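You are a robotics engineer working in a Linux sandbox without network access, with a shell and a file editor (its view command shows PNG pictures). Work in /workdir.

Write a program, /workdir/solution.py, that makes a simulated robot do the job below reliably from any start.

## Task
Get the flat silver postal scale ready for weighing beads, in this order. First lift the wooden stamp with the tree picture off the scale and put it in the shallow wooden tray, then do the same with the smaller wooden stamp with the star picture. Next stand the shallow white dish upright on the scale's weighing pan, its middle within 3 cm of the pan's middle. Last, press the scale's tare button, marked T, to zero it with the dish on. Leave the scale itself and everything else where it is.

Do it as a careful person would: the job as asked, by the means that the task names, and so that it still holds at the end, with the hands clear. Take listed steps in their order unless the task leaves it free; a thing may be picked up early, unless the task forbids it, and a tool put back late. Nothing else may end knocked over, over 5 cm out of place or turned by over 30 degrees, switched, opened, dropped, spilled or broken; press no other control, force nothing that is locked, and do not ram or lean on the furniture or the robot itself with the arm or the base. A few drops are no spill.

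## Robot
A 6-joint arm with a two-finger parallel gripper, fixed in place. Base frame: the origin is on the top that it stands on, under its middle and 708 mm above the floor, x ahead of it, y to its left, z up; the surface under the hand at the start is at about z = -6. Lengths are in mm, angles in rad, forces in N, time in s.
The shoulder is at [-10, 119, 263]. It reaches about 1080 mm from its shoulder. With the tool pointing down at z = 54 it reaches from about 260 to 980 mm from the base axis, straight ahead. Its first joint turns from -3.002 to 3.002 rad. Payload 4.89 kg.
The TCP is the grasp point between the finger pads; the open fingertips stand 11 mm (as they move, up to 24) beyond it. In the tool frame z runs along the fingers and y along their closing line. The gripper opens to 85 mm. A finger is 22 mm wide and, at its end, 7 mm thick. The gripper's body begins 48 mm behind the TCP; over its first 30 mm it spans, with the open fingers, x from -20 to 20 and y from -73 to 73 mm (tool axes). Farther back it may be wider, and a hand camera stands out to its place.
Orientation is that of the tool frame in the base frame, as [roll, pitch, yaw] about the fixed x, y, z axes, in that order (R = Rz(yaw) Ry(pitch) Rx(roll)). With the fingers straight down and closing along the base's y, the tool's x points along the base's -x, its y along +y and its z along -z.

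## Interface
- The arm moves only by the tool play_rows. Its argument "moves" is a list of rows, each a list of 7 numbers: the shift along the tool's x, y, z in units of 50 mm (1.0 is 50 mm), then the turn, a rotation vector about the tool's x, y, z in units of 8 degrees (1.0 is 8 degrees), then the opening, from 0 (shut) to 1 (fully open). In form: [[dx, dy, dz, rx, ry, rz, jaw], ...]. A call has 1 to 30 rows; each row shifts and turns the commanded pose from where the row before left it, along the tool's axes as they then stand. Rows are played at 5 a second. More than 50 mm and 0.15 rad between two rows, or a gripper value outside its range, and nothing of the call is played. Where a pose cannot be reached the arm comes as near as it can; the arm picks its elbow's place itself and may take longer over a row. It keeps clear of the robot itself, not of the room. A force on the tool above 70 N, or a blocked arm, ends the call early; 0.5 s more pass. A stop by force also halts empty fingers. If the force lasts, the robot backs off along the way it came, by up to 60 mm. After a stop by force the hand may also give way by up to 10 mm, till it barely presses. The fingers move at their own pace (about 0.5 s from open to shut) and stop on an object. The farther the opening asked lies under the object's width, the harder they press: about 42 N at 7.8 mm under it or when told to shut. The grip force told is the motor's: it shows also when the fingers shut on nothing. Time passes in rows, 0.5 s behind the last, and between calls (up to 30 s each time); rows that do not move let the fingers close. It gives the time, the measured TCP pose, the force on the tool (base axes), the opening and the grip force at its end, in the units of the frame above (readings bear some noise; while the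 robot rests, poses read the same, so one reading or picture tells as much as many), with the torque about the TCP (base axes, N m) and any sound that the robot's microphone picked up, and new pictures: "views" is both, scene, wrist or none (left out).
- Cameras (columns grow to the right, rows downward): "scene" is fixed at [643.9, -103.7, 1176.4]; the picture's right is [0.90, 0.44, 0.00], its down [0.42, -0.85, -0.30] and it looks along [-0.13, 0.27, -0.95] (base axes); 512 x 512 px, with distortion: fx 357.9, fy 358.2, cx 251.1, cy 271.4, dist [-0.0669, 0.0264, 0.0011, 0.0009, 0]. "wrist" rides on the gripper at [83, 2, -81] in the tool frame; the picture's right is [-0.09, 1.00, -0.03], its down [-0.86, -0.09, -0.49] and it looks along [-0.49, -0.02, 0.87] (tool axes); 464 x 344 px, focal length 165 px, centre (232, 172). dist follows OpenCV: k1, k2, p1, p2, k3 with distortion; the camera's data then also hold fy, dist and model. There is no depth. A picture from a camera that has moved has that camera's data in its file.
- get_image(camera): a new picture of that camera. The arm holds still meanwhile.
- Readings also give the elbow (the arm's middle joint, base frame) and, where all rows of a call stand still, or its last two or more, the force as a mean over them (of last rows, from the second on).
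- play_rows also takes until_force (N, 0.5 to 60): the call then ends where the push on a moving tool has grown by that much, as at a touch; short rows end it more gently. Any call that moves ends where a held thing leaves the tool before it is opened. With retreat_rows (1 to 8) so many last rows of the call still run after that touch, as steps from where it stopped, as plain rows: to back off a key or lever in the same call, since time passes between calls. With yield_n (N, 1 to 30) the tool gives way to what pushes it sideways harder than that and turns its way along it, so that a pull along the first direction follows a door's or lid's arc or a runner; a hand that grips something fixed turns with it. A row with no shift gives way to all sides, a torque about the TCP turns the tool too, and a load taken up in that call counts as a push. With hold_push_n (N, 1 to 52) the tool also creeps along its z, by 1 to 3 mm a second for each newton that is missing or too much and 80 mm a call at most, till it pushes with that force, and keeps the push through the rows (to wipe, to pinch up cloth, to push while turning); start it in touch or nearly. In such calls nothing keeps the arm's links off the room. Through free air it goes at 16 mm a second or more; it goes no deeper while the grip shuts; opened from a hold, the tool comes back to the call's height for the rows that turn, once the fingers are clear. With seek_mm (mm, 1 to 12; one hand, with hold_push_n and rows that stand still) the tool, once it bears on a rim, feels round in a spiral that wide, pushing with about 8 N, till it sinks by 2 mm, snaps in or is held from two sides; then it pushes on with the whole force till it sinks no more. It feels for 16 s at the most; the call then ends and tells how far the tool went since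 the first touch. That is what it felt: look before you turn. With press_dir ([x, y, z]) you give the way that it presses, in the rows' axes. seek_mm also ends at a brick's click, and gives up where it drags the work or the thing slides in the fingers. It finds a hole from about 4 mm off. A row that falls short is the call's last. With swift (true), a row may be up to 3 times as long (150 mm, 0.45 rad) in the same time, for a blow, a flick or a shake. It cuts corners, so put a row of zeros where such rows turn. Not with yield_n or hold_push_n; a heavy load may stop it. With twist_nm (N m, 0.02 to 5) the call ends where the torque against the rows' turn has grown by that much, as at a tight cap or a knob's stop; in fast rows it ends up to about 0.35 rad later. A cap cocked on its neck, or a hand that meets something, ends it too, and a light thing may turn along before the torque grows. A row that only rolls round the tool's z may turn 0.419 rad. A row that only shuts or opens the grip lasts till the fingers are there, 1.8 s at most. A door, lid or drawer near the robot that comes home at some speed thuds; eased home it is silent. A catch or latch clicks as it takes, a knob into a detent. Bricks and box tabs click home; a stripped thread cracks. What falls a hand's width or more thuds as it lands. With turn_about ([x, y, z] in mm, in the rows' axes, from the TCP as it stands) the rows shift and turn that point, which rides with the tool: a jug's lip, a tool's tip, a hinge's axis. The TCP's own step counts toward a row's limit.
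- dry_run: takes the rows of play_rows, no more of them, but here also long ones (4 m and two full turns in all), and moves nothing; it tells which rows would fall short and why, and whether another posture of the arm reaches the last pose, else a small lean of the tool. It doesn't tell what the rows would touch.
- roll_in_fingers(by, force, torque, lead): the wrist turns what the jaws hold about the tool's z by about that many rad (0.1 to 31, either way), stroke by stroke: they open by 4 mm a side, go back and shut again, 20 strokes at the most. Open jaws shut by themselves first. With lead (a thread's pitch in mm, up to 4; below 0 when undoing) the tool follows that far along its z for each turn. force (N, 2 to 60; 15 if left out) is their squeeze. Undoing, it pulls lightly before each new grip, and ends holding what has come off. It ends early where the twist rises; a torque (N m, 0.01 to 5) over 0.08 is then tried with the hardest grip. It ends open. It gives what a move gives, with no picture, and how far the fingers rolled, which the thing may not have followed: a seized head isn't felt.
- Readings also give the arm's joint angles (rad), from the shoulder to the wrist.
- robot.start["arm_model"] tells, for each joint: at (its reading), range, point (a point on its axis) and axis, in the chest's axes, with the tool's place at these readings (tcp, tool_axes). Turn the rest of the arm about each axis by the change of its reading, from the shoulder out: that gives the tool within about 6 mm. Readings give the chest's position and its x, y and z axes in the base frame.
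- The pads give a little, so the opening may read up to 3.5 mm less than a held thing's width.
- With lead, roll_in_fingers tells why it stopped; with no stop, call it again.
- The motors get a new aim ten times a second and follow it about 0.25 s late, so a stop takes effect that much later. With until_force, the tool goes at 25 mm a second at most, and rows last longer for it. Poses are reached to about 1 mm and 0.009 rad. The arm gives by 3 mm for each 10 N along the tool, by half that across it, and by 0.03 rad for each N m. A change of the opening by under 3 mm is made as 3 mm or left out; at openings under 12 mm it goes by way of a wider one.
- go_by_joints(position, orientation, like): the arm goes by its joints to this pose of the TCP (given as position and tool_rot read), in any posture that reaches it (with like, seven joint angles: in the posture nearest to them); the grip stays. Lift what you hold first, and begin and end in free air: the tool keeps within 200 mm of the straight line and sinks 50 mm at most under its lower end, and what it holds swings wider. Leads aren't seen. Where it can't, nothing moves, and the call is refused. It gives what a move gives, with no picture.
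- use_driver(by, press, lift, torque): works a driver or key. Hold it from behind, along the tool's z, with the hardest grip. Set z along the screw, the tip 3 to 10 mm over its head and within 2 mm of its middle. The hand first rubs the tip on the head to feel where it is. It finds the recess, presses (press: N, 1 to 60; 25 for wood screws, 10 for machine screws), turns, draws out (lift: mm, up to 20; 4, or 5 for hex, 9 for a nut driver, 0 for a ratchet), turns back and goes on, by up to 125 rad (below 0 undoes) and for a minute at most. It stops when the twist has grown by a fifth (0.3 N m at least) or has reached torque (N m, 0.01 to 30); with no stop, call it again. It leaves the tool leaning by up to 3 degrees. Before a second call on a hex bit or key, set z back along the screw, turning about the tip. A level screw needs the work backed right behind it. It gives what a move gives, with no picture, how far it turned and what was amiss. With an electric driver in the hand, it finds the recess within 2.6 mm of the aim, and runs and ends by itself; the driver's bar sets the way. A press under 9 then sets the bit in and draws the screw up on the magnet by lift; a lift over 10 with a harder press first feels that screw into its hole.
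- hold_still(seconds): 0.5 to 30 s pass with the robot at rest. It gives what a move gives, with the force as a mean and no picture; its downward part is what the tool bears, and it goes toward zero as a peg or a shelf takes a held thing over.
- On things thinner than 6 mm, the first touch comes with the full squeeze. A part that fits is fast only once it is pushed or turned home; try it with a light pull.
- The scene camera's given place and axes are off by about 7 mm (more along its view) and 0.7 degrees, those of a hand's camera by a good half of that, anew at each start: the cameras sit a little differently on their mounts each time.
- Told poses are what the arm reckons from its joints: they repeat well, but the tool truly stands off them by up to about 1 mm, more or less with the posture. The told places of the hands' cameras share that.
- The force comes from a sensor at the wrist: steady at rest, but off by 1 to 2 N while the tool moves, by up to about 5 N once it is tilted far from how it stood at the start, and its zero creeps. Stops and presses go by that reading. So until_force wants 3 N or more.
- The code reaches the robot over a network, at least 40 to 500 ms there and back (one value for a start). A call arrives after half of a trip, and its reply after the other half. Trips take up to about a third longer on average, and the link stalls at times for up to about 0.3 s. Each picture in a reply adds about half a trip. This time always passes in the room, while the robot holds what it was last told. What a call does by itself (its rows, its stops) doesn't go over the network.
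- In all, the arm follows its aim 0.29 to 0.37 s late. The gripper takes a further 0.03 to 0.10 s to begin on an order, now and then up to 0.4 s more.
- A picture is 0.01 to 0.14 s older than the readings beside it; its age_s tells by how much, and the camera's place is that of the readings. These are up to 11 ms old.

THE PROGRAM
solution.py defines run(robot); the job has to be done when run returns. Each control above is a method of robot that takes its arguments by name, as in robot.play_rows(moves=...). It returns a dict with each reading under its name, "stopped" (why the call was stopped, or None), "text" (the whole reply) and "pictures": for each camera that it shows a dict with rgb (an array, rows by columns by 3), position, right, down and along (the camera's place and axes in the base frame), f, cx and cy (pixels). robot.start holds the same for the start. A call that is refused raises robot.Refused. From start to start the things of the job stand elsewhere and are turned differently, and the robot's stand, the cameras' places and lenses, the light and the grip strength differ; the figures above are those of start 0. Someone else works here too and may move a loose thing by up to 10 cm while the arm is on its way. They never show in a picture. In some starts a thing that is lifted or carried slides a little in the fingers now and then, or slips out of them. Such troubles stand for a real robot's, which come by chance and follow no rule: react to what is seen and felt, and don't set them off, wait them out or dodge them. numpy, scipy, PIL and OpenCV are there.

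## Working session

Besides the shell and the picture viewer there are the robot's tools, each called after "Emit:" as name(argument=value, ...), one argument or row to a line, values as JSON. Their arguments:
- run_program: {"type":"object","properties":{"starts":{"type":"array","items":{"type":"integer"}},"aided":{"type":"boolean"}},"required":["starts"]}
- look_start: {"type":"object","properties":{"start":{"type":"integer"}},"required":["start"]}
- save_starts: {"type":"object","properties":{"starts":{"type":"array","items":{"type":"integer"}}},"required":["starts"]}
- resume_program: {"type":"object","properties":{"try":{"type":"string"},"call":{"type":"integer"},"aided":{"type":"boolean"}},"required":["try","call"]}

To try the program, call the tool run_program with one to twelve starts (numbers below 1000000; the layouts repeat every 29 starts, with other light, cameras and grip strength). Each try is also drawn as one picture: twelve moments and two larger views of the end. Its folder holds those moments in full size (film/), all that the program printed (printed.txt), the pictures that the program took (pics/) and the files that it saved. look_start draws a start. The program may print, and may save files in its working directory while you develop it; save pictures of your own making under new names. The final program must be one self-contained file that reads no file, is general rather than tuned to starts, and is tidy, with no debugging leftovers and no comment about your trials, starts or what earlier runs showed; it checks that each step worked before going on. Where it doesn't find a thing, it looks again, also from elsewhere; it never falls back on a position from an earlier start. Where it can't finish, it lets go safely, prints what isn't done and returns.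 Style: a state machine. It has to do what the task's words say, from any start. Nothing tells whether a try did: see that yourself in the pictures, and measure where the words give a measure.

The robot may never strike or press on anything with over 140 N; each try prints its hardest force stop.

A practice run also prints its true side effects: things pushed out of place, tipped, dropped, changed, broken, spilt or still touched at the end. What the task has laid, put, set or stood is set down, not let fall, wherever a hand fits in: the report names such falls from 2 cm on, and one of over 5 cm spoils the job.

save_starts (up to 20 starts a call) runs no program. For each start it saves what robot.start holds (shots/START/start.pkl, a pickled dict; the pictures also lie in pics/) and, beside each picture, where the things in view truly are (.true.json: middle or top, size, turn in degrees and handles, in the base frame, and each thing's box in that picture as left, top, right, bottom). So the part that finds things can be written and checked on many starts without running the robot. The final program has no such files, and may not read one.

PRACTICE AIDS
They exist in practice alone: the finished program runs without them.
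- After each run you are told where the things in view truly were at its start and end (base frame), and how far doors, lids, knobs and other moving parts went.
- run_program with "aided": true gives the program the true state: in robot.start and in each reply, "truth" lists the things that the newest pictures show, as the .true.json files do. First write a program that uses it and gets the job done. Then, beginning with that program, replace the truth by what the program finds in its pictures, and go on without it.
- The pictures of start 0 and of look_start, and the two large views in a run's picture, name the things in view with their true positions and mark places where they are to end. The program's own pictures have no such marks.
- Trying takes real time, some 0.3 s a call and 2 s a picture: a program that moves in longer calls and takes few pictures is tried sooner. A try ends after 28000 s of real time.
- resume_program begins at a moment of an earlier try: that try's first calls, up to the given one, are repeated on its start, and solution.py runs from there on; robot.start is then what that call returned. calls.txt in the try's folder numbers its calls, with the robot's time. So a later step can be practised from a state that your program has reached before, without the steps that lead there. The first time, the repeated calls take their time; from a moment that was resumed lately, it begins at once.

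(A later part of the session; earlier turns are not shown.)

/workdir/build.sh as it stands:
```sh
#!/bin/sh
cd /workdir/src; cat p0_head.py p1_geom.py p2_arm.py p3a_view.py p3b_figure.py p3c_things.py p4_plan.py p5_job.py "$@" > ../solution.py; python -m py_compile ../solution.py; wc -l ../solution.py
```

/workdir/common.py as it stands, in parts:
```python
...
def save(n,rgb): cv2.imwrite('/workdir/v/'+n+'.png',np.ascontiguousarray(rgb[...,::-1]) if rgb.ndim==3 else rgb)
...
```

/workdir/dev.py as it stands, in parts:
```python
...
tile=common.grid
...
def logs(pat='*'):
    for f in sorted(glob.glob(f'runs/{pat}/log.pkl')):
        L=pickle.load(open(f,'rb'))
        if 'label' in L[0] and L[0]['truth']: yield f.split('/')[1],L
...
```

Emit:
run_program(
  starts=[1002,1003,1004,1005,1006,1007,1008,1009,1010,1011,1012,1013],
)

```text
start 1002: the program ran to its end; ended at 171 s after 102 calls; force stops 0; side effects: none; picture: runs/021_start1002/film.png
truly, at the start (base frame, mm): tree stamp middle [528.0, -454.0, 25.0], turned 174.0 degrees; wooden stamp tray top [1127.0, -146.0, 2.0], turned -55.0 degrees; star stamp middle [419.0, -421.0, 25.0], turned 39.0 degrees; bead dish middle [310.0, -199.0, 11.0], turned 105.0 degrees; postal scale pan top [499.0, -409.0, 13.0], turned -46.0 degrees; postal scale tare button middle [465.0, -515.0, 14.0], slid to -0.0 (shut 0.0, open 2.0); joy stamp middle [638.0, -82.0, 13.0], turned -106.0 degrees; postal scale middle [487.0, -421.0, 5.0], turned -46.0 degrees; humbug stamp middle [628.0, -32.0, 11.0], turned -156.0 degrees; brown chipboard tag middle [689.0, -301.0, -3.0], turned -16.0 degrees; large cellophane bag middle [458.0, 37.0, 15.0]; white wrapping paper middle [431.0, 43.0, 16.0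]; paper gift bag middle [442.0, 50.0, 9.0]; red ink pad lid middle [772.0, -194.0, 10.0], turned -34.0 degrees; gingerbread stamp middle [692.0, 18.0, 36.0], turned -144.0 degrees; red ink pad middle [772.0, -194.0, 4.0], turned -34.0 degrees
truly, at the end (base frame, mm): tree stamp middle [1097.0, -160.0, 13.0], turned -180.0 degrees; wooden stamp tray top [1127.0, -146.0, 2.0], turned -55.0 degrees; star stamp middle [1068.0, -89.0, 13.0], turned 98.0 degrees; bead dish middle [499.0, -410.0, 28.0], turned 120.0 degrees; postal scale pan top [499.0, -409.0, 13.0], turned -46.0 degrees; postal scale tare button middle [465.0, -515.0, 14.0], slid to -0.0 (shut 0.0, open 2.0); postal scale middle [487.0, -421.0, 5.0], turned -46.0 degrees; ink mixing tile middle [762.0, -518.0, 0.0], turned -22.0 degrees; brown chipboard tag middle [689.0, -301.0, -3.0], turned -16.0 degrees; cream chipboard tag middle [790.0, -345.0, -3.0], turned -87.0 degrees; red ink pad lid middle [772.0, -194.0, 10.0], turned -34.0 degrees; red ink pad middle [772.0, -194.0, 4.0], turned -34.0 degrees
truly, parts that move: postal scale tare button slides from 0 (shut) to 2 (open) mm: -0 at the start, -0 to 1.9 on the way, -0 at the end; video light switch turns from -12 (shut) to 12 (open) degrees: 12 at the start, 12 to 12 on the way, 12 at the end; mailing box right flap turns from 0 (shut) to 106 (open) degrees: 106 at the start, 106 to 106 on the way, 106 at the end
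The stamps are in the tray, the dish is on the pan and the scale reads zero.

start 1003: the program ran to its end; ended at 169 s after 105 calls; force stops 0; side effects: none; picture: runs/021_start1003/film.png
truly, at the start (base frame, mm): tree stamp middle [471.0, -389.0, 24.0], turned -148.0 degrees; wooden stamp tray top [1006.0, -207.0, 2.0], turned -61.0 degrees; star stamp middle [432.0, -493.0, 24.0], turned 162.0 degrees; bead dish middle [336.0, -334.0, 11.0], turned -81.0 degrees; postal scale pan top [444.0, -442.0, 13.0], turned -33.0 degrees; postal scale tare button middle [434.0, -551.0, 14.0], slid to -0.0 (shut 0.0, open 2.0); postal scale middle [435.0, -456.0, 5.0], turned -33.0 degrees
truly, at the end (base frame, mm): tree stamp middle [977.0, -206.0, 13.0], turned 176.0 degrees; wooden stamp tray top [1006.0, -207.0, 2.0], turned -61.0 degrees; star stamp middle [1067.0, -257.0, 13.0], turned 175.0 degrees; bead dish middle [446.0, -441.0, 28.0], turned -83.0 degrees; postal scale pan top [444.0, -442.0, 13.0], turned -33.0 degrees; postal scale tare button middle [434.0, -551.0, 14.0], slid to -0.0 (shut 0.0, open 2.0); postal scale middle [435.0, -456.0, 5.0], turned -33.0 degrees; brown chipboard tag middle [674.0, -361.0, -3.0], turned -18.0 degrees; ink mixing tile middle [737.0, -612.0, 0.0], turned -90.0 degrees; cream chipboard tag middle [779.0, -428.0, -3.0], turned -51.0 degrees; red ink pad lid middle [773.0, -270.0, 10.0], turned -77.0 degrees; red ink pad middle [773.0, -270.0, 4.0], turned -77.0 degrees; felt wiping block middle [876.0, -571.0, 8.0], turned -92.0 degrees; joy stamp middle [626.0, -137.0, 13.0], turned -113.0 degrees
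truly, parts that move: postal scale tare button slides from 0 (shut) to 2 (open) mm: -0 at the start, -0 to 1.9 on the way, -0 at the end; mailing box front flap turns from 0 (shut) to 116 (open) degrees: 116 at the start, 116 to 116 on the way, 116 at the end; mailing box left flap turns from 0 (shut) to 112 (open) degrees: 112 at the start, 112 to 112 on the way, 112 at the end; video light switch turns from -12 (shut) to 12 (open) degrees: 12 at the start, 12 to 12 on the way, 12 at the end; mailing box right flap turns from 0 (shut) to 106 (open) degrees: 106 at the start, 106 to 106 on the way, 106 at the end
The stamps are in the tray, the dish is on the pan and the scale reads zero.

start 1004: the program ran to its end; ended at 204 s after 108 calls; force stops 0; side effects: none; picture: runs/021_start1004/film.png
truly, at the start (base frame, mm): tree stamp middle [584.0, -350.0, 27.0], turned -42.0 degrees; wooden stamp tray top [1186.0, 21.0, 2.0], turned 41.0 degrees; star stamp middle [552.0, -440.0, 27.0], turned -112.0 degrees; bead dish middle [240.0, -280.0, 12.0], turned -169.0 degrees; postal scale pan top [582.0, -386.0, 15.0], turned -48.0 degrees; postal scale tare button middle [539.0, -503.0, 16.0], slid to -0.0 (shut 0.0, open 2.0); large cellophane bag middle [493.0, 111.0, 16.0]; white wrapping paper middle [462.0, 116.0, 18.0]; paper gift bag middle [474.0, 125.0, 10.0]; joy stamp middle [706.0, -5.0, 15.0], turned -102.0 degrees; humbug stamp middle [690.0, 50.0, 12.0], turned -152.0 degrees; gingerbread stamp middle [757.0, 112.0, 40.0], turned -140.0 degrees; glass craft board middle [601.0, 200.0, -1.0], turned -40.0 degrees; holly stamp middle [743.0, 112.0, 15.0], turned -100.0 degrees; small cellophane bag middle [797.0,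 113.0, 13.0]; brown chipboard tag middle [778.0, -227.0, -4.0], turned -7.0 degrees
truly, at the end (base frame, mm): tree stamp middle [1136.0, 20.0, 15.0], turned -74.0 degrees; wooden stamp tray top [1186.0, 21.0, 2.0], turned 41.0 degrees; star stamp middle [1126.0, -68.0, 15.0], turned -86.0 degrees; bead dish middle [580.0, -387.0, 31.0], turned -122.0 degrees; postal scale pan top [582.0, -386.0, 15.0], turned -48.0 degrees; postal scale tare button middle [539.0, -504.0, 16.0], slid to -0.0 (shut 0.0, open 2.0); postal scale middle [568.0, -399.0, 5.0], turned -48.0 degrees; brown chipboard tag middle [778.0, -227.0, -4.0], turned -7.0 degrees; ink mixing tile middle [963.0, -511.0, -1.0], turned -94.0 degrees; cream chipboard tag middle [911.0, -254.0, -4.0], turned -29.0 degrees
truly, parts that move: postal scale tare button slides from 0 (shut) to 2 (open) mm: -0 at the start, -0 to 2.1 on the way, -0 at the end; mailing box front flap turns from 0 (shut) to 116 (open) degrees: 116 at the start, 116 to 116 on the way, 116 at the end; mailing box right flap turns from 0 (shut) to 106 (open) degrees: 106 at the start, 106 to 106 on the way, 106 at the end; video light switch turns from -12 (shut) to 12 (open) degrees: 12 at the start, 12 to 12 on the way, 12 at the end
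The stamps are in the tray, the dish is on the pan and the scale reads zero.

start 1005: the program ran to its end; ended at 171 s after 103 calls; force stops 0; side effects: none; picture: runs/021_start1005/film.png
truly, at the start (base frame, mm): tree stamp middle [807.0, -42.0, 27.0], turned -57.0 degrees; wooden stamp tray top [967.0, 665.0, 2.0], turned -102.0 degrees; star stamp middle [723.0, -47.0, 27.0], turned -142.0 degrees; bead dish middle [333.0, -118.0, 12.0], turned 168.0 degrees; postal scale pan top [769.0, 26.0, 15.0], turned 14.0 degrees; postal scale tare button middle [850.0, -65.0, 16.0], slid to -0.0 (shut 0.0, open 2.0)
truly, at the end (base frame, mm): tree stamp middle [928.0, 624.0, 14.0], turned -48.0 degrees; wooden stamp tray top [967.0, 665.0, 2.0], turned -102.0 degrees; star stamp middle [891.0, 560.0, 14.0], turned -102.0 degrees; bead dish middle [768.0, 24.0, 31.0], turned -147.0 degrees; postal scale pan top [769.0, 26.0, 15.0], turned 14.0 degrees; postal scale tare button middle [850.0, -65.0, 16.0], slid to -0.0 (shut 0.0, open 2.0); postal scale middle [773.0, 8.0, 5.0], turned 14.0 degrees; cream chipboard tag middle [974.0, 260.0, -3.0], turned -7.0 degrees; brown chipboard tag middle [842.0, 311.0, -3.0], turned -1.0 degrees; ink mixing tile middle [1167.0, 172.0, -1.0], turned 32.0 degrees
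truly, parts that move: postal scale tare button slides from 0 (shut) to 2 (open) mm: -0 at the start, -0 to 2.1 on the way, -0 at the end; mailing box right flap turns from 0 (shut) to 106 (open) degrees: 106 at the start, 106 to 106 on the way, 106 at the end
The stamps are in the tray, the dish is on the pan and the scale reads zero.

start 1006: the program ran to its end; ended at 194 s after 101 calls; force stops 1, the hardest at 70 N; side effects: none; picture: runs/021_start1006/film.png
truly, at the start (base frame, mm): tree stamp middle [430.0, -13.0, 21.0], turned 143.0 degrees; wooden stamp tray top [836.0, 625.0, -2.0], turned -9.0 degrees; star stamp middle [552.0, 8.0, 21.0], turned 94.0 degrees; bead dish middle [207.0, 117.0, 7.0], turned 5.0 degrees; postal scale pan top [494.0, 34.0, 10.0], turned -12.0 degrees; postal scale tare button middle [525.0, -75.0, 11.0], slid to -0.0 (shut 0.0, open 2.0); joy stamp middle [401.0, 382.0, 9.0], turned -66.0 degrees; humbug stamp middle [360.0, 414.0, 7.0], turned -116.0 degrees; brown chipboard tag middle [568.0, 260.0, -7.0], turned -34.0 degrees; red ink pad lid middle [579.0, 410.0, 6.0], turned -10.0 degrees; gingerbread stamp middle [378.0, 495.0, 33.0], turned -104.0 degrees; red ink pad middle [579.0, 410.0, 0.0], turned -10.0 degrees; holly stamp middle [367.0, 487.0, 10.0], turned -64.0 degrees; small cellophane bag middle [406.0, 517.0, 8.0]; bauble stamp middle [408.0, 546.0, 10.0], turned -12.0 degrees; large cellophane bag middle [184.0, 356.0, 11.0]
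truly, at the end (base frame, mm): tree stamp middle [898.0, 626.0, 9.0], turned 137.0 degrees; wooden stamp tray top [836.0, 625.0, -2.0], turned -9.0 degrees; star stamp middle [795.0, 613.0, 9.0], turned 139.0 degrees; bead dish middle [496.0, 35.0, 25.0], turned -11.0 degrees; postal scale pan top [494.0, 34.0, 10.0], turned -12.0 degrees; postal scale tare button middle [525.0, -75.0, 11.0], slid to -0.0 (shut 0.0, open 2.0); postal scale middle [491.0, 17.0, 1.0], turned -12.0 degrees; brown chipboard tag middle [568.0, 260.0, -7.0], turned -34.0 degrees; cream chipboard tag middle [727.0, 304.0, -7.0], turned -13.0 degrees; ink mixing tile middle [856.0, 171.0, -4.0], turned 39.0 degrees; red ink pad lid middle [579.0, 410.0, 6.0], turned -10.0 degrees; joy stamp middle [401.0, 382.0, 9.0], turned -66.0 degrees; red ink pad middle [579.0, 410.0, 0.0], turned -10.0 degrees; humbug stamp middle [360.0, 414.0, 7.0], turned -116.0 degrees
truly, parts that move: postal scale tare button slides from 0 (shut) to 2 (open) mm: -0 at the start, -0 to 1.9 on the way, -0 at the end; small spray bottle trigger turns from 0 (shut) to 20 (open) degrees: -0 at the start, -0 to -0 on the way, -0 at the end; video light switch turns from -12 (shut) to 12 (open) degrees: 12 at the start, 12 to 12 on the way, 12 at the end
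The stamps are in the tray, the dish is on the pan and the scale reads zero.

start 1007: the program ran to its end; ended at 163 s after 106 calls; force stops 0; side effects: none; picture: runs/021_start1007/film.png
truly, at the start (base frame, mm): tree stamp middle [476.0, -406.0, 20.0], turned 98.0 degrees; wooden stamp tray top [1066.0, -136.0, -3.0], turned 140.0 degrees; star stamp middle [559.0, -473.0, 20.0], turned -129.0 degrees; bead dish middle [154.0, -195.0, 6.0], turned 96.0 degrees; postal scale pan top [529.0, -426.0, 9.0], turned -60.0 degrees; postal scale tare button middle [468.0, -523.0, 10.0], slid to -0.0 (shut 0.0, open 2.0); large cellophane bag middle [463.0, 32.0, 10.0]; white wrapping paper middle [435.0, 39.0, 11.0]; paper gift bag middle [446.0, 46.0, 4.0]; glass craft board middle [566.0, 107.0, -6.0], turned -43.0 degrees; humbug stamp middle [639.0, -34.0, 6.0], turned -155.0 degrees; joy stamp middle [650.0, -85.0, 8.0], turned -105.0 degrees; gingerbread stamp middle [703.0, 18.0, 32.0], turned -143.0 degrees; holly stamp middle [690.0, 19.0, 9.0], turned -103.0 degrees; small cellophane bag middle [740.0, 18.0, 7.0]; bauble stamp middle [760.0, 39.0, 9.0], turned -51.0 degrees
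truly, at the end (base frame, mm): tree stamp middle [1071.0, -153.0, 8.0], turned 91.0 degrees; wooden stamp tray top [1066.0, -136.0, -3.0], turned 140.0 degrees; star stamp middle [999.0, -101.0, 8.0], turned -87.0 degrees; bead dish middle [531.0, -428.0, 24.0], turned 144.0 degrees; postal scale pan top [529.0, -426.0, 9.0], turned -60.0 degrees; postal scale tare button middle [468.0, -523.0, 10.0], slid to -0.0 (shut 0.0, open 2.0); postal scale middle [514.0, -435.0, 0.0], turned -60.0 degrees; brown chipboard tag middle [726.0, -271.0, -8.0], turned -52.0 degrees; cream chipboard tag middle [807.0, -355.0, -8.0], turned -31.0 degrees; ink mixing tile middle [836.0, -505.0, -6.0], turned 2.0 degrees; red ink pad lid middle [797.0, -188.0, 5.0], turned -45.0 degrees; red ink pad middle [797.0, -188.0, -1.0], turned -45.0 degrees; felt wiping block middle [953.0, -395.0, 4.0], turned -32.0 degrees; green ink pad lid middle [916.0, -277.0, 5.0], turned -34.0 degrees; joy stamp middle [650.0, -85.0, 8.0], turned -105.0 degrees; green ink pad middle [916.0, -277.0, -1.0], turned -34.0 degrees
truly, parts that move: postal scale tare button slides from 0 (shut) to 2 (open) mm: -0 at the start, -0 to 1.9 on the way, -0 at the end; video light switch turns from -12 (shut) to 12 (open) degrees: 12 at the start, 12 to 12 on the way, 12 at the end; mailing box right flap turns from 0 (shut) to 106 (open) degrees: 106 at the start, 106 to 106 on the way, 106 at the end
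The stamps are in the tray, the dish is on the pan and the scale reads zero.

start 1008: the program ran to its end; ended at 170 s after 103 calls; force stops 0; side effects: none; picture: runs/021_start1008/film.png
truly, at the start (base frame, mm): tree stamp middle [806.0, -286.0, 28.0], turned 100.0 degrees; wooden stamp tray top [1104.0, 404.0, 2.0], turned -9.0 degrees; star stamp middle [946.0, -243.0, 28.0], turned -152.0 degrees; bead dish middle [441.0, -244.0, 13.0], turned 119.0 degrees; postal scale pan top [884.0, -245.0, 15.0], turned -22.0 degrees
truly, at the end (base frame, mm): tree stamp middle [1054.0, 392.0, 15.0], turned 118.0 degrees; wooden stamp tray top [1104.0, 404.0, 2.0], turned -9.0 degrees; star stamp middle [992.0, 370.0, 15.0], turned -149.0 degrees; bead dish middle [886.0, -244.0, 32.0], turned 118.0 degrees; postal scale pan top [884.0, -245.0, 15.0], turned -21.0 degrees; postal scale tare button middle [898.0, -371.0, 17.0], slid to -0.0 (shut 0.0, open 2.0); postal scale middle [877.0, -263.0, 6.0], turned -21.0 degrees; ink mixing tile middle [1175.0, -111.0, 0.0], turned -21.0 degrees
truly, parts that move: postal scale tare button slides from 0 (shut) to 2 (open) mm: -0 at the start, -0 to 2.2 on the way, -0 at the end; mailing box front flap turns from 0 (shut) to 116 (open) degrees: 116 at the start, 116 to 116 on the way, 116 at the end; mailing box right flap turns from 0 (shut) to 106 (open) degrees: 106 at the start, 106 to 106 on the way, 106 at the end
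The stamps are in the tray, the dish is on the pan and the scale reads zero.

start 1009: the program ran to its end; ended at 195 s after 133 calls; force stops 0; side effects: none; picture: runs/021_start1009/film.png
truly, at the start (base frame, mm): tree stamp middle [620.0, -528.0, 24.0], turned -22.0 degrees; wooden stamp tray top [1177.0, -193.0, 1.0], turned -50.0 degrees; star stamp middle [517.0, -470.0, 24.0], turned 131.0 degrees; bead dish middle [357.0, -209.0, 10.0], turned -133.0 degrees; postal scale pan top [582.0, -495.0, 13.0], turned -56.0 degrees; heart ribbon middle [551.0, 254.0, 15.0]; red marker cap middle [449.0, 260.0, 2.0], turned -127.0 degrees; white wrapping paper middle [526.0, -49.0, 15.0]; paper gift bag middle [537.0, -42.0, 8.0]; green marker cap middle [464.0, 281.0, 2.0], turned -136.0 degrees; large cellophane bag middle [553.0, -56.0, 14.0]; glass craft board middle [656.0, 13.0, -2.0], turned -45.0 degrees; ribbon spool middle [636.0, 286.0, 11.0], turned 69.0 degrees; ribbon box middle [575.0, 321.0, 23.0], turned -43.0 degrees; ribbon spool middle [585.0, 332.0, 11.0], turned 5.0 degrees; red felt marker middle [410.0, 292.0, 2.0], turned -127.0 degrees
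truly, at the end (base frame, mm): tree stamp middle [1125.0, -165.0, 12.0], turned -95.0 degrees; wooden stamp tray top [1177.0, -193.0, 1.0], turned -50.0 degrees; star stamp middle [1069.0, -154.0, 12.0], turned 128.0 degrees; bead dish middle [582.0, -495.0, 28.0], turned -128.0 degrees; postal scale pan top [582.0, -495.0, 13.0], turned -56.0 degrees; postal scale tare button middle [530.0, -595.0, 14.0], slid to -0.0 (shut 0.0, open 2.0); postal scale middle [568.0, -505.0, 4.0], turned -56.0 degrees; brown chipboard tag middle [767.0, -392.0, -4.0], turned -71.0 degrees; cream chipboard tag middle [870.0, -438.0, -4.0], turned -87.0 degrees; joy stamp middle [731.0, -178.0, 12.0], turned -107.0 degrees; red ink pad lid middle [878.0, -284.0, 9.0], turned -44.0 degrees; ink mixing tile middle [936.0, -627.0, -1.0], turned -41.0 degrees; humbug stamp middle [722.0, -128.0, 10.0], turned -157.0 degrees; green ink pad lid middle [999.0, -356.0, 9.0], turned -44.0 degrees; gingerbread stamp middle [787.0, -79.0, 36.0], turned -145.0 degrees; felt wiping block middle [1043.0, -496.0, 8.0], turned -82.0 degrees
truly, parts that move: postal scale tare button slides from 0 (shut) to 2 (open) mm: -0 at the start, -0 to 1.9 on the way, -0 at the end; mailing box right flap turns from 0 (shut) to 106 (open) degrees: 106 at the start, 106 to 106 on the way, 106 at the end; mailing box front flap turns from 0 (shut) to 116 (open) degrees: 116 at the start, 116 to 116 on the way, 116 at the end
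The stamps are in the tray, the dish is on the pan and the scale reads zero.

start 1010: the program ran to its end; ended at 166 s after 101 calls; force stops 0; side effects: none; picture: runs/021_start1010/film.png
truly, at the start (base frame, mm): tree stamp middle [734.0, 30.0, 22.0], turned 49.0 degrees; wooden stamp tray top [934.0, 584.0, 0.0], turned 65.0 degrees; star stamp middle [708.0, -77.0, 22.0], turned 84.0 degrees; bead dish middle [360.0, 55.0, 9.0], turned 105.0 degrees; postal scale pan top [698.0, -15.0, 11.0], turned -24.0 degrees; postal scale tare button middle [707.0, -126.0, 12.0], slid to -0.0 (shut 0.0, open 2.0); white wrapping paper middle [359.0, 303.0, 14.0]; large cellophane bag middle [385.0, 314.0, 13.0]; paper gift bag middle [364.0, 315.0, 7.0]; glass craft board middle [421.0, 432.0, -3.0], turned -6.0 degrees; humbug stamp middle [560.0, 365.0, 9.0], turned -118.0 degrees; joy stamp middle [598.0, 332.0, 11.0], turned -68.0 degrees; gingerbread stamp middle [580.0, 443.0, 34.0], turned -106.0 degrees; heart ribbon middle [190.0, 552.0, 13.0]; small cellophane bag middle [608.0, 463.0, 9.0]; red marker cap middle [108.0, 493.0, 1.0], turned -88.0 degrees
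truly, at the end (base frame, mm): tree stamp middle [919.0, 585.0, 11.0], turned 45.0 degrees; wooden stamp tray top [934.0, 584.0, 0.0], turned 65.0 degrees; star stamp middle [931.0, 497.0, 11.0], turned 150.0 degrees; bead dish middle [699.0, -18.0, 26.0], turned 121.0 degrees; postal scale pan top [699.0, -15.0, 11.0], turned -24.0 degrees; postal scale tare button middle [707.0, -126.0, 12.0], slid to -0.0 (shut 0.0, open 2.0); postal scale middle [692.0, -31.0, 3.0], turned -24.0 degrees; ink mixing tile middle [976.0, 103.0, -3.0], turned -26.0 degrees; cream chipboard tag middle [868.0, 195.0, -5.0], turned -3.0 degrees; brown chipboard tag middle [768.0, 250.0, -5.0], turned -13.0 degrees; red ink pad lid middle [773.0, 352.0, 8.0], turned -12.0 degrees
truly, parts that move: postal scale tare button slides from 0 (shut) to 2 (open) mm: -0 at the start, -0 to 1.9 on the way, -0 at the end; mailing box right flap turns from 0 (shut) to 106 (open) degrees: 106 at the start, 106 to 106 on the way, 106 at the end
The stamps are in the tray, the dish is on the pan and the scale reads zero.

start 1011: the program ran to its end; ended at 210 s after 102 calls; force stops 0; side effects: none; picture: runs/021_start1011/film.png
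truly, at the start (base frame, mm): tree stamp middle [392.0, -401.0, 26.0], turned -70.0 degrees; wooden stamp tray top [1062.0, -145.0, 3.0], turned -47.0 degrees; star stamp middle [495.0, -439.0, 26.0], turned -142.0 degrees; bead dish middle [275.0, -313.0, 13.0], turned 2.0 degrees; postal scale pan top [472.0, -400.0, 15.0], turned -61.0 degrees; postal scale tare button middle [412.0, -493.0, 16.0], slid to -0.0 (shut 0.0, open 2.0); joy stamp middle [624.0, -75.0, 15.0], turned -109.0 degrees; humbug stamp middle [616.0, -25.0, 12.0], turned -159.0 degrees; large cellophane bag middle [450.0, 49.0, 16.0]; gingerbread stamp middle [681.0, 22.0, 37.0], turned -146.0 degrees; white wrapping paper middle [424.0, 57.0, 17.0]; paper gift bag middle [435.0, 63.0, 10.0]; holly stamp middle [669.0, 23.0, 15.0], turned -107.0 degrees; small cellophane bag middle [716.0, 19.0, 13.0]; glass craft board middle [554.0, 116.0, 1.0], turned -47.0 degrees; brown chipboard tag middle [655.0, -292.0, -2.0], turned -17.0 degrees
truly, at the end (base frame, mm): tree stamp middle [1083.0, -195.0, 15.0], turned -91.0 degrees; wooden stamp tray top [1062.0, -145.0, 3.0], turned -47.0 degrees; star stamp middle [1021.0, -129.0, 15.0], turned -179.0 degrees; bead dish middle [470.0, -401.0, 29.0], turned 18.0 degrees; postal scale pan top [472.0, -400.0, 15.0], turned -61.0 degrees; postal scale tare button middle [412.0, -493.0, 16.0], slid to -0.0 (shut 0.0, open 2.0); postal scale middle [457.0, -408.0, 6.0], turned -61.0 degrees; brown chipboard tag middle [655.0, -292.0, -2.0], turned -17.0 degrees; ink mixing tile middle [746.0, -521.0, 1.0], turned -53.0 degrees; cream chipboard tag middle [754.0, -348.0, -2.0], turned -21.0 degrees
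truly, parts that move: postal scale tare button slides from 0 (shut) to 2 (open) mm: -0 at the start, -0 to 1.9 on the way, -0 at the end; video light switch turns from -12 (shut) to 12 (open) degrees: 12 at the start, 12 to 12 on the way, 12 at the end; mailing box right flap turns from 0 (shut) to 106 (open) degrees: 106 at the start, 106 to 106 on the way, 106 at the end
The stamps are in the tray, the dish is on the pan and the scale reads zero.

start 1012: the program ran to its end; ended at 175 s after 104 calls; force stops 0; side effects: none; picture: runs/021_start1012/film.png
truly, at the start (base frame, mm): tree stamp middle [557.0, -432.0, 29.0], turned -99.0 degrees; wooden stamp tray top [1111.0, -102.0, 4.0], turned 47.0 degrees; star stamp middle [422.0, -442.0, 29.0], turned -78.0 degrees; bead dish middle [300.0, -245.0, 15.0], turned -144.0 degrees; postal scale pan top [510.0, -472.0, 17.0], turned -60.0 degrees; postal scale tare button middle [444.0, -576.0, 18.0], slid to -0.0 (shut 0.0, open 2.0); postal scale middle [494.0, -481.0, 8.0], turned -60.0 degrees; brown chipboard tag middle [742.0, -335.0, -1.0], turned 10.0 degrees; joy stamp middle [682.0, -107.0, 17.0], turned -108.0 degrees
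truly, at the end (base frame, mm): tree stamp middle [1107.0, -77.0, 17.0], turned -84.0 degrees; wooden stamp tray top [1111.0, -102.0, 4.0], turned 47.0 degrees; star stamp middle [1091.0, -165.0, 17.0], turned -89.0 degrees; bead dish middle [509.0, -475.0, 33.0], turned -125.0 degrees; postal scale pan top [510.0, -472.0, 17.0], turned -60.0 degrees; postal scale tare button middle [444.0, -576.0, 18.0], slid to -0.0 (shut 0.0, open 2.0); postal scale middle [494.0, -482.0, 8.0], turned -60.0 degrees; brown chipboard tag middle [742.0, -335.0, -1.0], turned 10.0 degrees; ink mixing tile middle [886.0, -652.0, 2.0], turned -101.0 degrees; cream chipboard tag middle [877.0, -415.0, -1.0], turned -8.0 degrees
truly, parts that move: postal scale tare button slides from 0 (shut) to 2 (open) mm: -0 at the start, -0 to 0.8 on the way, -0 at the end; mailing box right flap turns from 0 (shut) to 106 (open) degrees: 106 at the start, 106 to 106 on the way, 106 at the end; video light switch turns from -12 (shut) to 12 (open) degrees: 12 at the start, 12 to 12 on the way, 12 at the end; small spray bottle trigger turns from 0 (shut) to 20 (open) degrees: -0 at the start, -0 to -0 on the way, -0 at the end
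The stamps are in the tray, the dish is on the pan and the scale reads zero.

start 1013: the program ran to its end; ended at 198 s after 121 calls; force stops 1, the hardest at 70 N; side effects: none; picture: runs/021_start1013/film.png
truly, at the start (base frame, mm): tree stamp middle [469.0, -406.0, 22.0], turned 7.0 degrees; wooden stamp tray top [1063.0, -109.0, 0.0], turned 45.0 degrees; star stamp middle [406.0, -442.0, 22.0], turned -160.0 degrees; bead dish middle [240.0, -270.0, 9.0], turned -144.0 degrees; postal scale pan top [457.0, -396.0, 11.0], turned -61.0 degrees; postal scale tare button middle [399.0, -488.0, 12.0], slid to -0.0 (shut 0.0, open 2.0); postal scale middle [443.0, -405.0, 3.0], turned -61.0 degrees
truly, at the end (base frame, mm): tree stamp middle [1091.0, -57.0, 11.0], turned 7.0 degrees; wooden stamp tray top [1063.0, -109.0, 0.0], turned 45.0 degrees; star stamp middle [1049.0, -143.0, 11.0], turned -179.0 degrees; bead dish middle [458.0, -395.0, 26.0], turned -115.0 degrees; postal scale pan top [457.0, -396.0, 11.0], turned -61.0 degrees; postal scale tare button middle [399.0, -488.0, 12.0], slid to -0.0 (shut 0.0, open 2.0); postal scale middle [443.0, -405.0, 3.0], turned -61.0 degrees; ink mixing tile middle [744.0, -451.0, -2.0], turned -31.0 degrees; brown chipboard tag middle [655.0, -218.0, -5.0], turned -49.0 degrees; cream chipboard tag middle [786.0, -338.0, -5.0], turned -25.0 degrees
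truly, parts that move: postal scale tare button slides from 0 (shut) to 2 (open) mm: -0 at the start, -0 to 1.7 on the way, -0 at the end; mailing box front flap turns from 0 (shut) to 116 (open) degrees: 116 at the start, 116 to 116 on the way, 116 at the end; mailing box right flap turns from 0 (shut) to 106 (open) degrees: 106 at the start, 106 to 106 on the way, 106 at the end; video light switch turns from -12 (shut) to 12 (open) degrees: 12 at the start, 12 to 12 on the way, 12 at the end
The stamps are in the tray, the dish is on the pan and the scale reads zero.
```

```bash
cd /workdir && cp solution.py v/clean_021.py; for s in 1006 1013; do tail -16 runs/021_start$s/calls.txt | tr '\n' ';'; echo; done; grep -il stop runs/021*/calls.txt; ./build.sh p9_log.py
```

```text
86 171.8 s play_rows;87 172.2 s dry_run;88 174.8 s play_rows;89 175.2 s get_image;90 175.7 s dry_run;91 178.1 s play_rows;92 178.5 s get_image;93 180.2 s dry_run;94 182.6 s play_rows;95 184.7 s play_rows;96 186.5 s play_rows;97 188.5 s play_rows;98 190.8 s hold_still;99 191.1 s dry_run;100 193.6 s play_rows;101 193.9 s get_image;
106 180.9 s play_rows;107 181.1 s dry_run;108 183.5 s play_rows;109 183.6 s get_image;110 183.8 s dry_run;111 186.0 s play_rows;112 186.1 s get_image;113 187.6 s dry_run;114 189.1 s play_rows;115 190.9 s play_rows;116 192.3 s play_rows;117 193.9 s play_rows;118 196.1 s hold_still;119 196.2 s dry_run;120 197.8 s play_rows;121 198.0 s get_image;
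1503 ../solution.py
```

Emit:
run_program(
  starts=[1006,1013],
  aided=true,
)

```text
start 1006: the program ran to its end; ended at 244 s after 129 calls; force stops 0; side effects: none; picture: runs/022_start1006/film.png
truly, at the start (base frame, mm): tree stamp middle [430.0, -13.0, 21.0], turned 143.0 degrees; wooden stamp tray top [836.0, 625.0, -2.0], turned -9.0 degrees; star stamp middle [552.0, 8.0, 21.0], turned 94.0 degrees; bead dish middle [207.0, 117.0, 7.0], turned 5.0 degrees; postal scale pan top [494.0, 34.0, 10.0], turned -12.0 degrees; postal scale tare button middle [525.0, -75.0, 11.0], slid to -0.0 (shut 0.0, open 2.0); joy stamp middle [401.0, 382.0, 9.0], turned -66.0 degrees; humbug stamp middle [360.0, 414.0, 7.0], turned -116.0 degrees; brown chipboard tag middle [568.0, 260.0, -7.0], turned -34.0 degrees; red ink pad lid middle [579.0, 410.0, 6.0], turned -10.0 degrees; gingerbread stamp middle [378.0, 495.0, 33.0], turned -104.0 degrees; red ink pad middle [579.0, 410.0, 0.0], turned -10.0 degrees; holly stamp middle [367.0, 487.0, 10.0], turned -64.0 degrees; small cellophane bag middle [406.0, 517.0, 8.0]; bauble stamp middle [408.0, 546.0, 10.0], turned -12.0 degrees; large cellophane bag middle [184.0, 356.0, 11.0]
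truly, at the end (base frame, mm): tree stamp middle [895.0, 626.0, 9.0], turned 137.0 degrees; wooden stamp tray top [836.0, 625.0, -2.0], turned -9.0 degrees; star stamp middle [801.0, 615.0, 9.0], turned 139.0 degrees; bead dish middle [498.0, 33.0, 25.0], turned -31.0 degrees; postal scale pan top [494.0, 34.0, 10.0], turned -12.0 degrees; postal scale tare button middle [525.0, -75.0, 11.0], slid to -0.0 (shut 0.0, open 2.0); postal scale middle [491.0, 17.0, 1.0], turned -12.0 degrees; brown chipboard tag middle [568.0, 260.0, -7.0], turned -34.0 degrees; cream chipboard tag middle [727.0, 304.0, -7.0], turned -13.0 degrees; ink mixing tile middle [856.0, 171.0, -4.0], turned 39.0 degrees; red ink pad lid middle [579.0, 410.0, 6.0], turned -10.0 degrees; joy stamp middle [401.0, 382.0, 9.0], turned -66.0 degrees; red ink pad middle [579.0, 410.0, 0.0], turned -10.0 degrees
truly, parts that move: postal scale tare button slides from 0 (shut) to 2 (open) mm: -0 at the start, -0 to 1.9 on the way, -0 at the end; small spray bottle trigger turns from 0 (shut) to 20 (open) degrees: -0 at the start, -0 to -0 on the way, -0 at the end; video light switch turns from -12 (shut) to 12 (open) degrees: 12 at the start, 12 to 12 on the way, 12 at the end
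The stamps are in the tray, the dish is on the pan and the scale reads zero.

start 1013: the program ran to its end; ended at 173 s after 104 calls; force stops 0; side effects: none; picture: runs/022_start1013/film.png
truly, at the start (base frame, mm): tree stamp middle [469.0, -406.0, 22.0], turned 7.0 degrees; wooden stamp tray top [1063.0, -109.0, 0.0], turned 45.0 degrees; star stamp middle [406.0, -442.0, 22.0], turned -160.0 degrees; bead dish middle [240.0, -270.0, 9.0], turned -144.0 degrees; postal scale pan top [457.0, -396.0, 11.0], turned -61.0 degrees; postal scale tare button middle [399.0, -488.0, 12.0], slid to -0.0 (shut 0.0, open 2.0); postal scale middle [443.0, -405.0, 3.0], turned -61.0 degrees
truly, at the end (base frame, mm): tree stamp middle [1044.0, -153.0, 11.0], turned 1.0 degrees; wooden stamp tray top [1063.0, -109.0, 0.0], turned 45.0 degrees; star stamp middle [1077.0, -60.0, 11.0], turned -174.0 degrees; bead dish middle [458.0, -397.0, 26.0], turned -114.0 degrees; postal scale pan top [457.0, -397.0, 11.0], turned -61.0 degrees; postal scale tare button middle [399.0, -488.0, 12.0], slid to -0.0 (shut 0.0, open 2.0); postal scale middle [443.0, -405.0, 3.0], turned -61.0 degrees; ink mixing tile middle [744.0, -451.0, -2.0], turned -31.0 degrees; brown chipboard tag middle [655.0, -218.0, -5.0], turned -49.0 degrees; cream chipboard tag middle [786.0, -338.0, -5.0], turned -25.0 degrees; red ink pad lid middle [760.0, -183.0, 8.0], turned -74.0 degrees; red ink pad middle [760.0, -183.0, 2.0], turned -74.0 degrees
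truly, parts that move: postal scale tare button slides from 0 (shut) to 2 (open) mm: -0 at the start, -0 to 1.8 on the way, -0 at the end; mailing box front flap turns from 0 (shut) to 116 (open) degrees: 116 at the start, 116 to 116 on the way, 116 at the end; mailing box right flap turns from 0 (shut) to 106 (open) degrees: 106 at the start, 106 to 106 on the way, 106 at the end; video light switch turns from -12 (shut) to 12 (open) degrees: 12 at the start, 12 to 12 on the way, 12 at the end
The stamps are in the tray, the dish is on the pan and the scale reads zero.
```

```bash
cd /workdir && for s in 1006 1013; do echo == $s; grep -E '^[A-Z]|reply' runs/022_start$s/notes.txt | cut -c1-140; done
```

```text
== 1006
FIND_SCALE #2 t=0
FIND_TRAY #6 t=26
APPROACH_STAMP #9 t=47
PICK_STAMP #10 t=51
   reply heard=None stopped=None z=35.6 F=[ 2. -1. -0.] w=72.0
CARRY_STAMP #11 t=60
PLACE_STAMP #12 t=66
   reply heard=None stopped=stopped in row 18: the force on the tool z=30.6 F=[ 2. -0.  0.] w=54.9
CHECK_STAMP #14 t=82
APPROACH_STAMP #15 t=88
PICK_STAMP #16 t=92
   reply heard=None stopped=None z=37.6 F=[-0.  1.  1.] w=52.5
CARRY_STAMP #17 t=101
PLACE_STAMP #18 t=107
   reply heard=None stopped=stopped in row 18: the force on the tool z=26.6 F=[ 1. -0.  0.] w=36.3
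CHECK_STAMP #20 t=123
FIND_DISH #21 t=128
APPROACH_DISH #25 t=144
PICK_DISH #26 t=150
   reply heard=None stopped=stopped in row 12: the force on the tool z=24.7 F=[-1.  0.  0.] w=29.7
FIND_DISH #26 t=159
APPROACH_DISH #28 t=169
PICK_DISH #29 t=175
   reply heard=None stopped=stopped in row 12: the force on the tool z=24.3 F=[-1. -0.  1.] w=29.7
FIND_DISH #29 t=184
APPROACH_DISH #31 t=195
PICK_DISH #32 t=200
   reply heard=None stopped=stopped in row 12: the force on the tool z=24.2 F=[-0. -1. -0.] w=30.0
PLACE_DISH #32 t=210
   reply heard=None stopped=stopped in row 14: the force on the tool z=45.4 F=[ 1. -2. -2.] w=7.2
CHECK_DISH #33 t=222
PRESS_TARE #35 t=228
   reply heard=None stopped=None z=87.0 F=[ 1. -0.  0.] w=0.0
   reply heard=None stopped=None z=42.2 F=[-0. -0.  0.] w=0.0
   reply heard=click stopped=None z=34.9 F=[-3.  1. 13.] w=0.0
   reply heard=None stopped=None z=82.8 F=[-0.  0. -0.] w=0.0
CHECK_ZERO #35 t=239
== 1013
FIND_SCALE #2 t=0
FIND_TRAY #6 t=26
APPROACH_STAMP #9 t=43
PICK_STAMP #10 t=47
   reply heard=None stopped=None z=37.0 F=[-1.  2.  2.] w=75.3
CARRY_STAMP #11 t=54
PLACE_STAMP #12 t=60
   reply heard=None stopped=stopped in row 18: the force on the tool z=26.7 F=[-1.  2.  3.] w=59.1
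CHECK_STAMP #14 t=73
APPROACH_STAMP #15 t=78
PICK_STAMP #16 t=82
   reply heard=None stopped=None z=39.6 F=[-2.  1.  2.] w=51.3
CARRY_STAMP #17 t=89
PLACE_STAMP #18 t=94
   reply heard=None stopped=stopped in row 14: the force on the tool z=37.1 F=[-1.  2.  3.] w=34.8
CHECK_STAMP #20 t=108
FIND_DISH #21 t=113
APPROACH_DISH #26 t=131
PICK_DISH #27 t=135
   reply heard=None stopped=None z=30.0 F=[ 0. -2. -0.] w=30.0
PLACE_DISH #27 t=144
   reply heard=None stopped=stopped in row 14: the force on the tool z=46.2 F=[ 1. -1.  0.] w=6.0
CHECK_DISH #28 t=155
PRESS_TARE #30 t=160
   reply heard=None stopped=None z=88.2 F=[-0. -1.  0.] w=0.0
   reply heard=None stopped=None z=43.5 F=[-0. -1. -0.] w=0.0
   reply heard=click stopped=None z=36.5 F=[-1.  2. 13.] w=0.0
   reply heard=None stopped=None z=83.7 F=[-0. -1. -0.] w=0.0
CHECK_ZERO #30 t=169
```

```bash
cd /workdir && python - <<'E'
for r in ('021_start1006','022_start1006','021_start1013','022_start1013'):
    t0=0;o=[]
    for l in open(f'runs/{r}/calls.txt'):
        p=l.split()
        try: t=float(p[1])
        except: continue
        if int(p[0])>20:o.append(f"{p[0]}{p[3][0].upper()}{t-t0:.1f}" if p[3][0] in 'ph' else p[3][0])
        t0=t
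    print(r,' '.join(o))
E
grep -A30 '^FIND_DISH #21' runs/022_start1006/notes.txt | grep -E '=|APPR|#25|#28'; python - <<'E'
import sys;sys.path.insert(0,'/workdir')
from dev import *
for n,L in logs('022_start1006'):
    ims=[cv2.resize(L[i]['pic']['rgb'],(640,475)) for i in (23,25,28,32)]
save('a',tile(ims,2))
E
```

```text
021_start1006 g 22P3.3 d 24P4.4 g 26P2.7 27P3.6 g 29P2.5 30P1.8 31P4.1 g 33P4.4 g 35P2.5 g 37P4.6 38P1.7 39P2.1 40P1.6 g 42P3.8 d 44P4.1 g 46P2.1 47P3.6 g 49P2.5 50P1.8 51P3.9 g 53P4.0 g 55P2.9 g 57P4.3 58P1.7 59P1.8 60P2.0 g 62P3.2 63P1.6 g d 66P6.3 g d 69P2.0 g d 72P2.7 g d 75P2.4 g 77P1.9 78P3.5 79P1.6 80P1.7 81P1.6 82P3.0 g 84P5.0 85P1.7 86P2.0 d 88P2.6 g d 91P2.4 g d 94P2.4 95P2.1 96P1.8 97P2.0 98H2.3 d 100P2.5 g
022_start1006 g 22P3.1 d 24P4.3 g 26P2.6 27P3.7 g 29P2.0 30P1.8 31P4.1 g 33P4.1 g 35P2.4 g 37P4.6 38P1.7 39P2.0 40P1.7 g 42P3.7 d 44P4.0 g 46P2.2 47P3.6 g 49P2.5 50P1.8 51P3.9 g 53P3.9 g 55P3.1 g 57P4.5 58P1.7 59P2.1 60P1.6 g 62P3.2 63P1.4 g d 66P6.3 g d 69P2.1 g d 72P2.6 g d 75P4.5 g 77P1.9 78P3.4 79P1.4 80P2.1 81P1.8 d 83P4.2 g d 86P2.6 g d 89P4.5 g 91P1.8 92P3.5 93P1.5 94P2.0 95P2.2 d 97P4.8 g d 100P2.7 g d 103P2.6 g 105P1.8 106P3.7 107P1.6 108P1.7 109P1.6 110P3.1 g 112P4.8 113P1.6 114P2.0 d 116P2.7 g d 119P2.4 g d 122P2.1 123P2.0 124P2.2 125P1.8 126H2.4 d 128P2.1 g
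021_start1013 g 22P2.6 d 24P3.9 g 26P2.5 27P3.3 g 29P1.7 30P1.5 31P2.3 32H1.6 33P1.8 d 35P2.2 g d 38P1.7 g d 41P2.9 g 43P2.2 44P3.4 g 46P1.7 47P1.6 48P2.8 g 50P3.9 g 52P2.1 g 54P4.1 55P1.4 56P1.8 57P1.3 g 59P3.3 d 61P4.1 g 63P1.8 64P3.3 g 66P2.1 67P1.5 68P4.0 g 70P3.9 g 72P2.4 g 74P4.2 75P1.8 76P1.7 77P1.4 g 79P3.3 80P1.2 g d 83P4.2 g d 86P5.9 g d 89P1.8 g d 92P2.3 g d 95P2.8 g 97P1.7 98P3.2 99P1.6 100P1.3 101P1.4 102P2.6 g 104P5.2 105P1.4 106P1.7 d 108P2.4 g d 111P2.2 g d 114P1.5 115P1.8 116P1.4 117P1.6 118H2.2 d 120P1.6 g
022_start1013 g 22P2.6 d 24P3.9 g 26P2.3 27P3.3 g 29P1.7 30P1.5 31P3.6 g 33P3.7 g 35P2.0 g 37P4.3 38P1.4 39P1.7 40P1.4 g 42P3.1 d 44P4.1 g 46P1.6 47P3.4 g 49P1.5 50P1.5 51P4.0 g 53P4.1 g 55P2.9 g 57P3.6 58P1.4 59P1.6 60P1.3 g 62P3.2 63P1.2 g d 66P4.2 g d 69P5.9 g d 72P1.8 g d 75P2.4 g d 78P2.7 g 80P1.6 81P3.2 82P1.5 83P1.4 84P1.4 85P2.6 g 87P5.1 88P1.4 89P1.7 d 91P2.3 g d 94P2.1 g d 97P1.8 98P1.8 99P2.0 100P1.5 101H2.2 d 103P1.8 g
FIND_DISH #21 t=128
 = dish m0.85 t7/0 err -2.3 -0.8 -3.9 y-0.0 k1.007
APPROACH_DISH #25 t=144
   #25 dish m0.86 t7/0 err -2.2 -2.6 -3.9 y-0.0 k1.007
PICK_DISH #26 t=150
   reply heard=None stopped=stopped in row 12: the force on the tool z=24.7 F=[-1.  0.  0.] w=29.7
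FIND_DISH #26 t=159
 = dish m0.87 t6/0 err -2.2 -1.1 -4.4 y0.0 k1.004
APPROACH_DISH #28 t=169
   #28 dish m0.90 t6/0 err -2.8 -2.9 -4.4 y-0.0 k1.004
PICK_DISH #29 t=175
   reply heard=None stopped=stopped in row 12: the force on the tool z=24.3 F=[-1. -0.  1.] w=29.7
FIND_DISH #29 t=184
 = dish m0.85 t8/0 err -2.8 -1.1 -5.0 y0.0 k1.005
APPROACH_DISH #31 t=195
PICK_DISH #32 t=200
   reply heard=None stopped=stopped in row 12: the force on the tool z=24.2 F=[-0. -1. -0.] w=30.0
```

View /workdir/v/a.png

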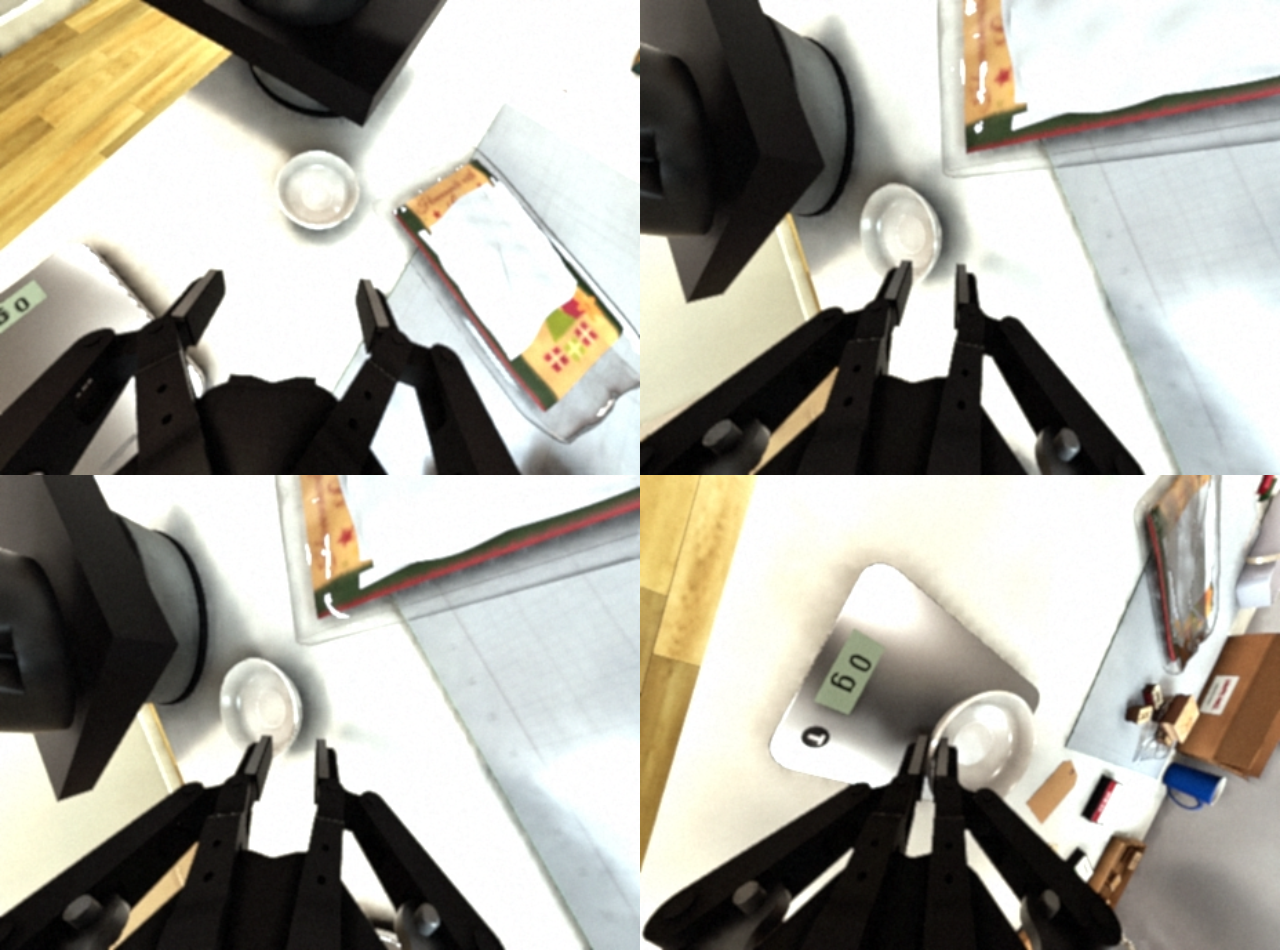

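```bash
cd /workdir && cat > solution.py <<'E'
def run(robot):
    s=robot.start; print({k:s.get(k) for k in ('stopped','position','contact_force','gripper_width','heard')})
E
```

```text
(no output)
```

Emit:
resume_program(
  try="021_start1013",
  call=31,
)

```text
start 1013: the program ran to its end; ended at 59 s after 0 calls; force stops 0; side effects: stamp tree was dropped, not set down; tree stamp was let fall 7 cm into its place; picture: runs/023_start1013/film.png
truly, at the start (base frame, mm): tree stamp middle [469.0, -406.0, 22.0], turned 7.0 degrees; wooden stamp tray top [1063.0, -109.0, 0.0], turned 45.0 degrees; star stamp middle [406.0, -442.0, 22.0], turned -160.0 degrees; bead dish middle [240.0, -270.0, 9.0], turned -144.0 degrees; postal scale pan top [457.0, -396.0, 11.0], turned -61.0 degrees; postal scale tare button middle [399.0, -488.0, 12.0], slid to -0.0 (shut 0.0, open 2.0); postal scale middle [443.0, -405.0, 3.0], turned -61.0 degrees
truly, at the end (base frame, mm): tree stamp middle [598.0, -267.0, 6.0], turned 17.0 degrees; wooden stamp tray top [1063.0, -109.0, 0.0], turned 45.0 degrees; star stamp middle [406.0, -442.0, 22.0], turned -160.0 degrees; bead dish middle [240.0, -270.0, 9.0], turned -144.0 degrees; postal scale pan top [457.0, -396.0, 11.0], turned -61.0 degrees; brown chipboard tag middle [655.0, -218.0, -5.0], turned -49.0 degrees; red ink pad lid middle [760.0, -183.0, 8.0], turned -74.0 degrees; red ink pad middle [760.0, -183.0, 2.0], turned -74.0 degrees; gingerbread stamp middle [689.0, -44.0, 12.0], turned -88.0 degrees; cream chipboard tag middle [786.0, -338.0, -5.0], turned -25.0 degrees; ink mixing tile middle [744.0, -451.0, -2.0], turned -31.0 degrees; postal scale middle [443.0, -405.0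, 3.0], turned -61.0 degrees; small cellophane bag middle [680.0, 25.0, 8.0]; green ink pad lid middle [896.0, -251.0, 8.0], turned -8.0 degrees; holly stamp middle [645.0, 37.0, 8.0], turned -100.0 degrees; green ink pad middle [896.0, -251.0, 2.0], turned -8.0 degrees
truly, parts that move: postal scale tare button slides from 0 (shut) to 2 (open) mm: -0 at the start, -0 to -0 on the way, -0 at the end; mailing box front flap turns from 0 (shut) to 116 (open) degrees: 116 at the start, 116 to 116 on the way, 116 at the end; mailing box right flap turns from 0 (shut) to 106 (open) degrees: 106 at the start, 106 to 106 on the way, 106 at the end
{'stopped': 'stopped in row 8: the held thing left the tool; the commanded pose is now the measured one', 'position': [631.9, -229.3, 86.1], 'contact_force': [-1.3, 1.9, 2.0], 'gripper_width': 0.0, 'heard': None}
```

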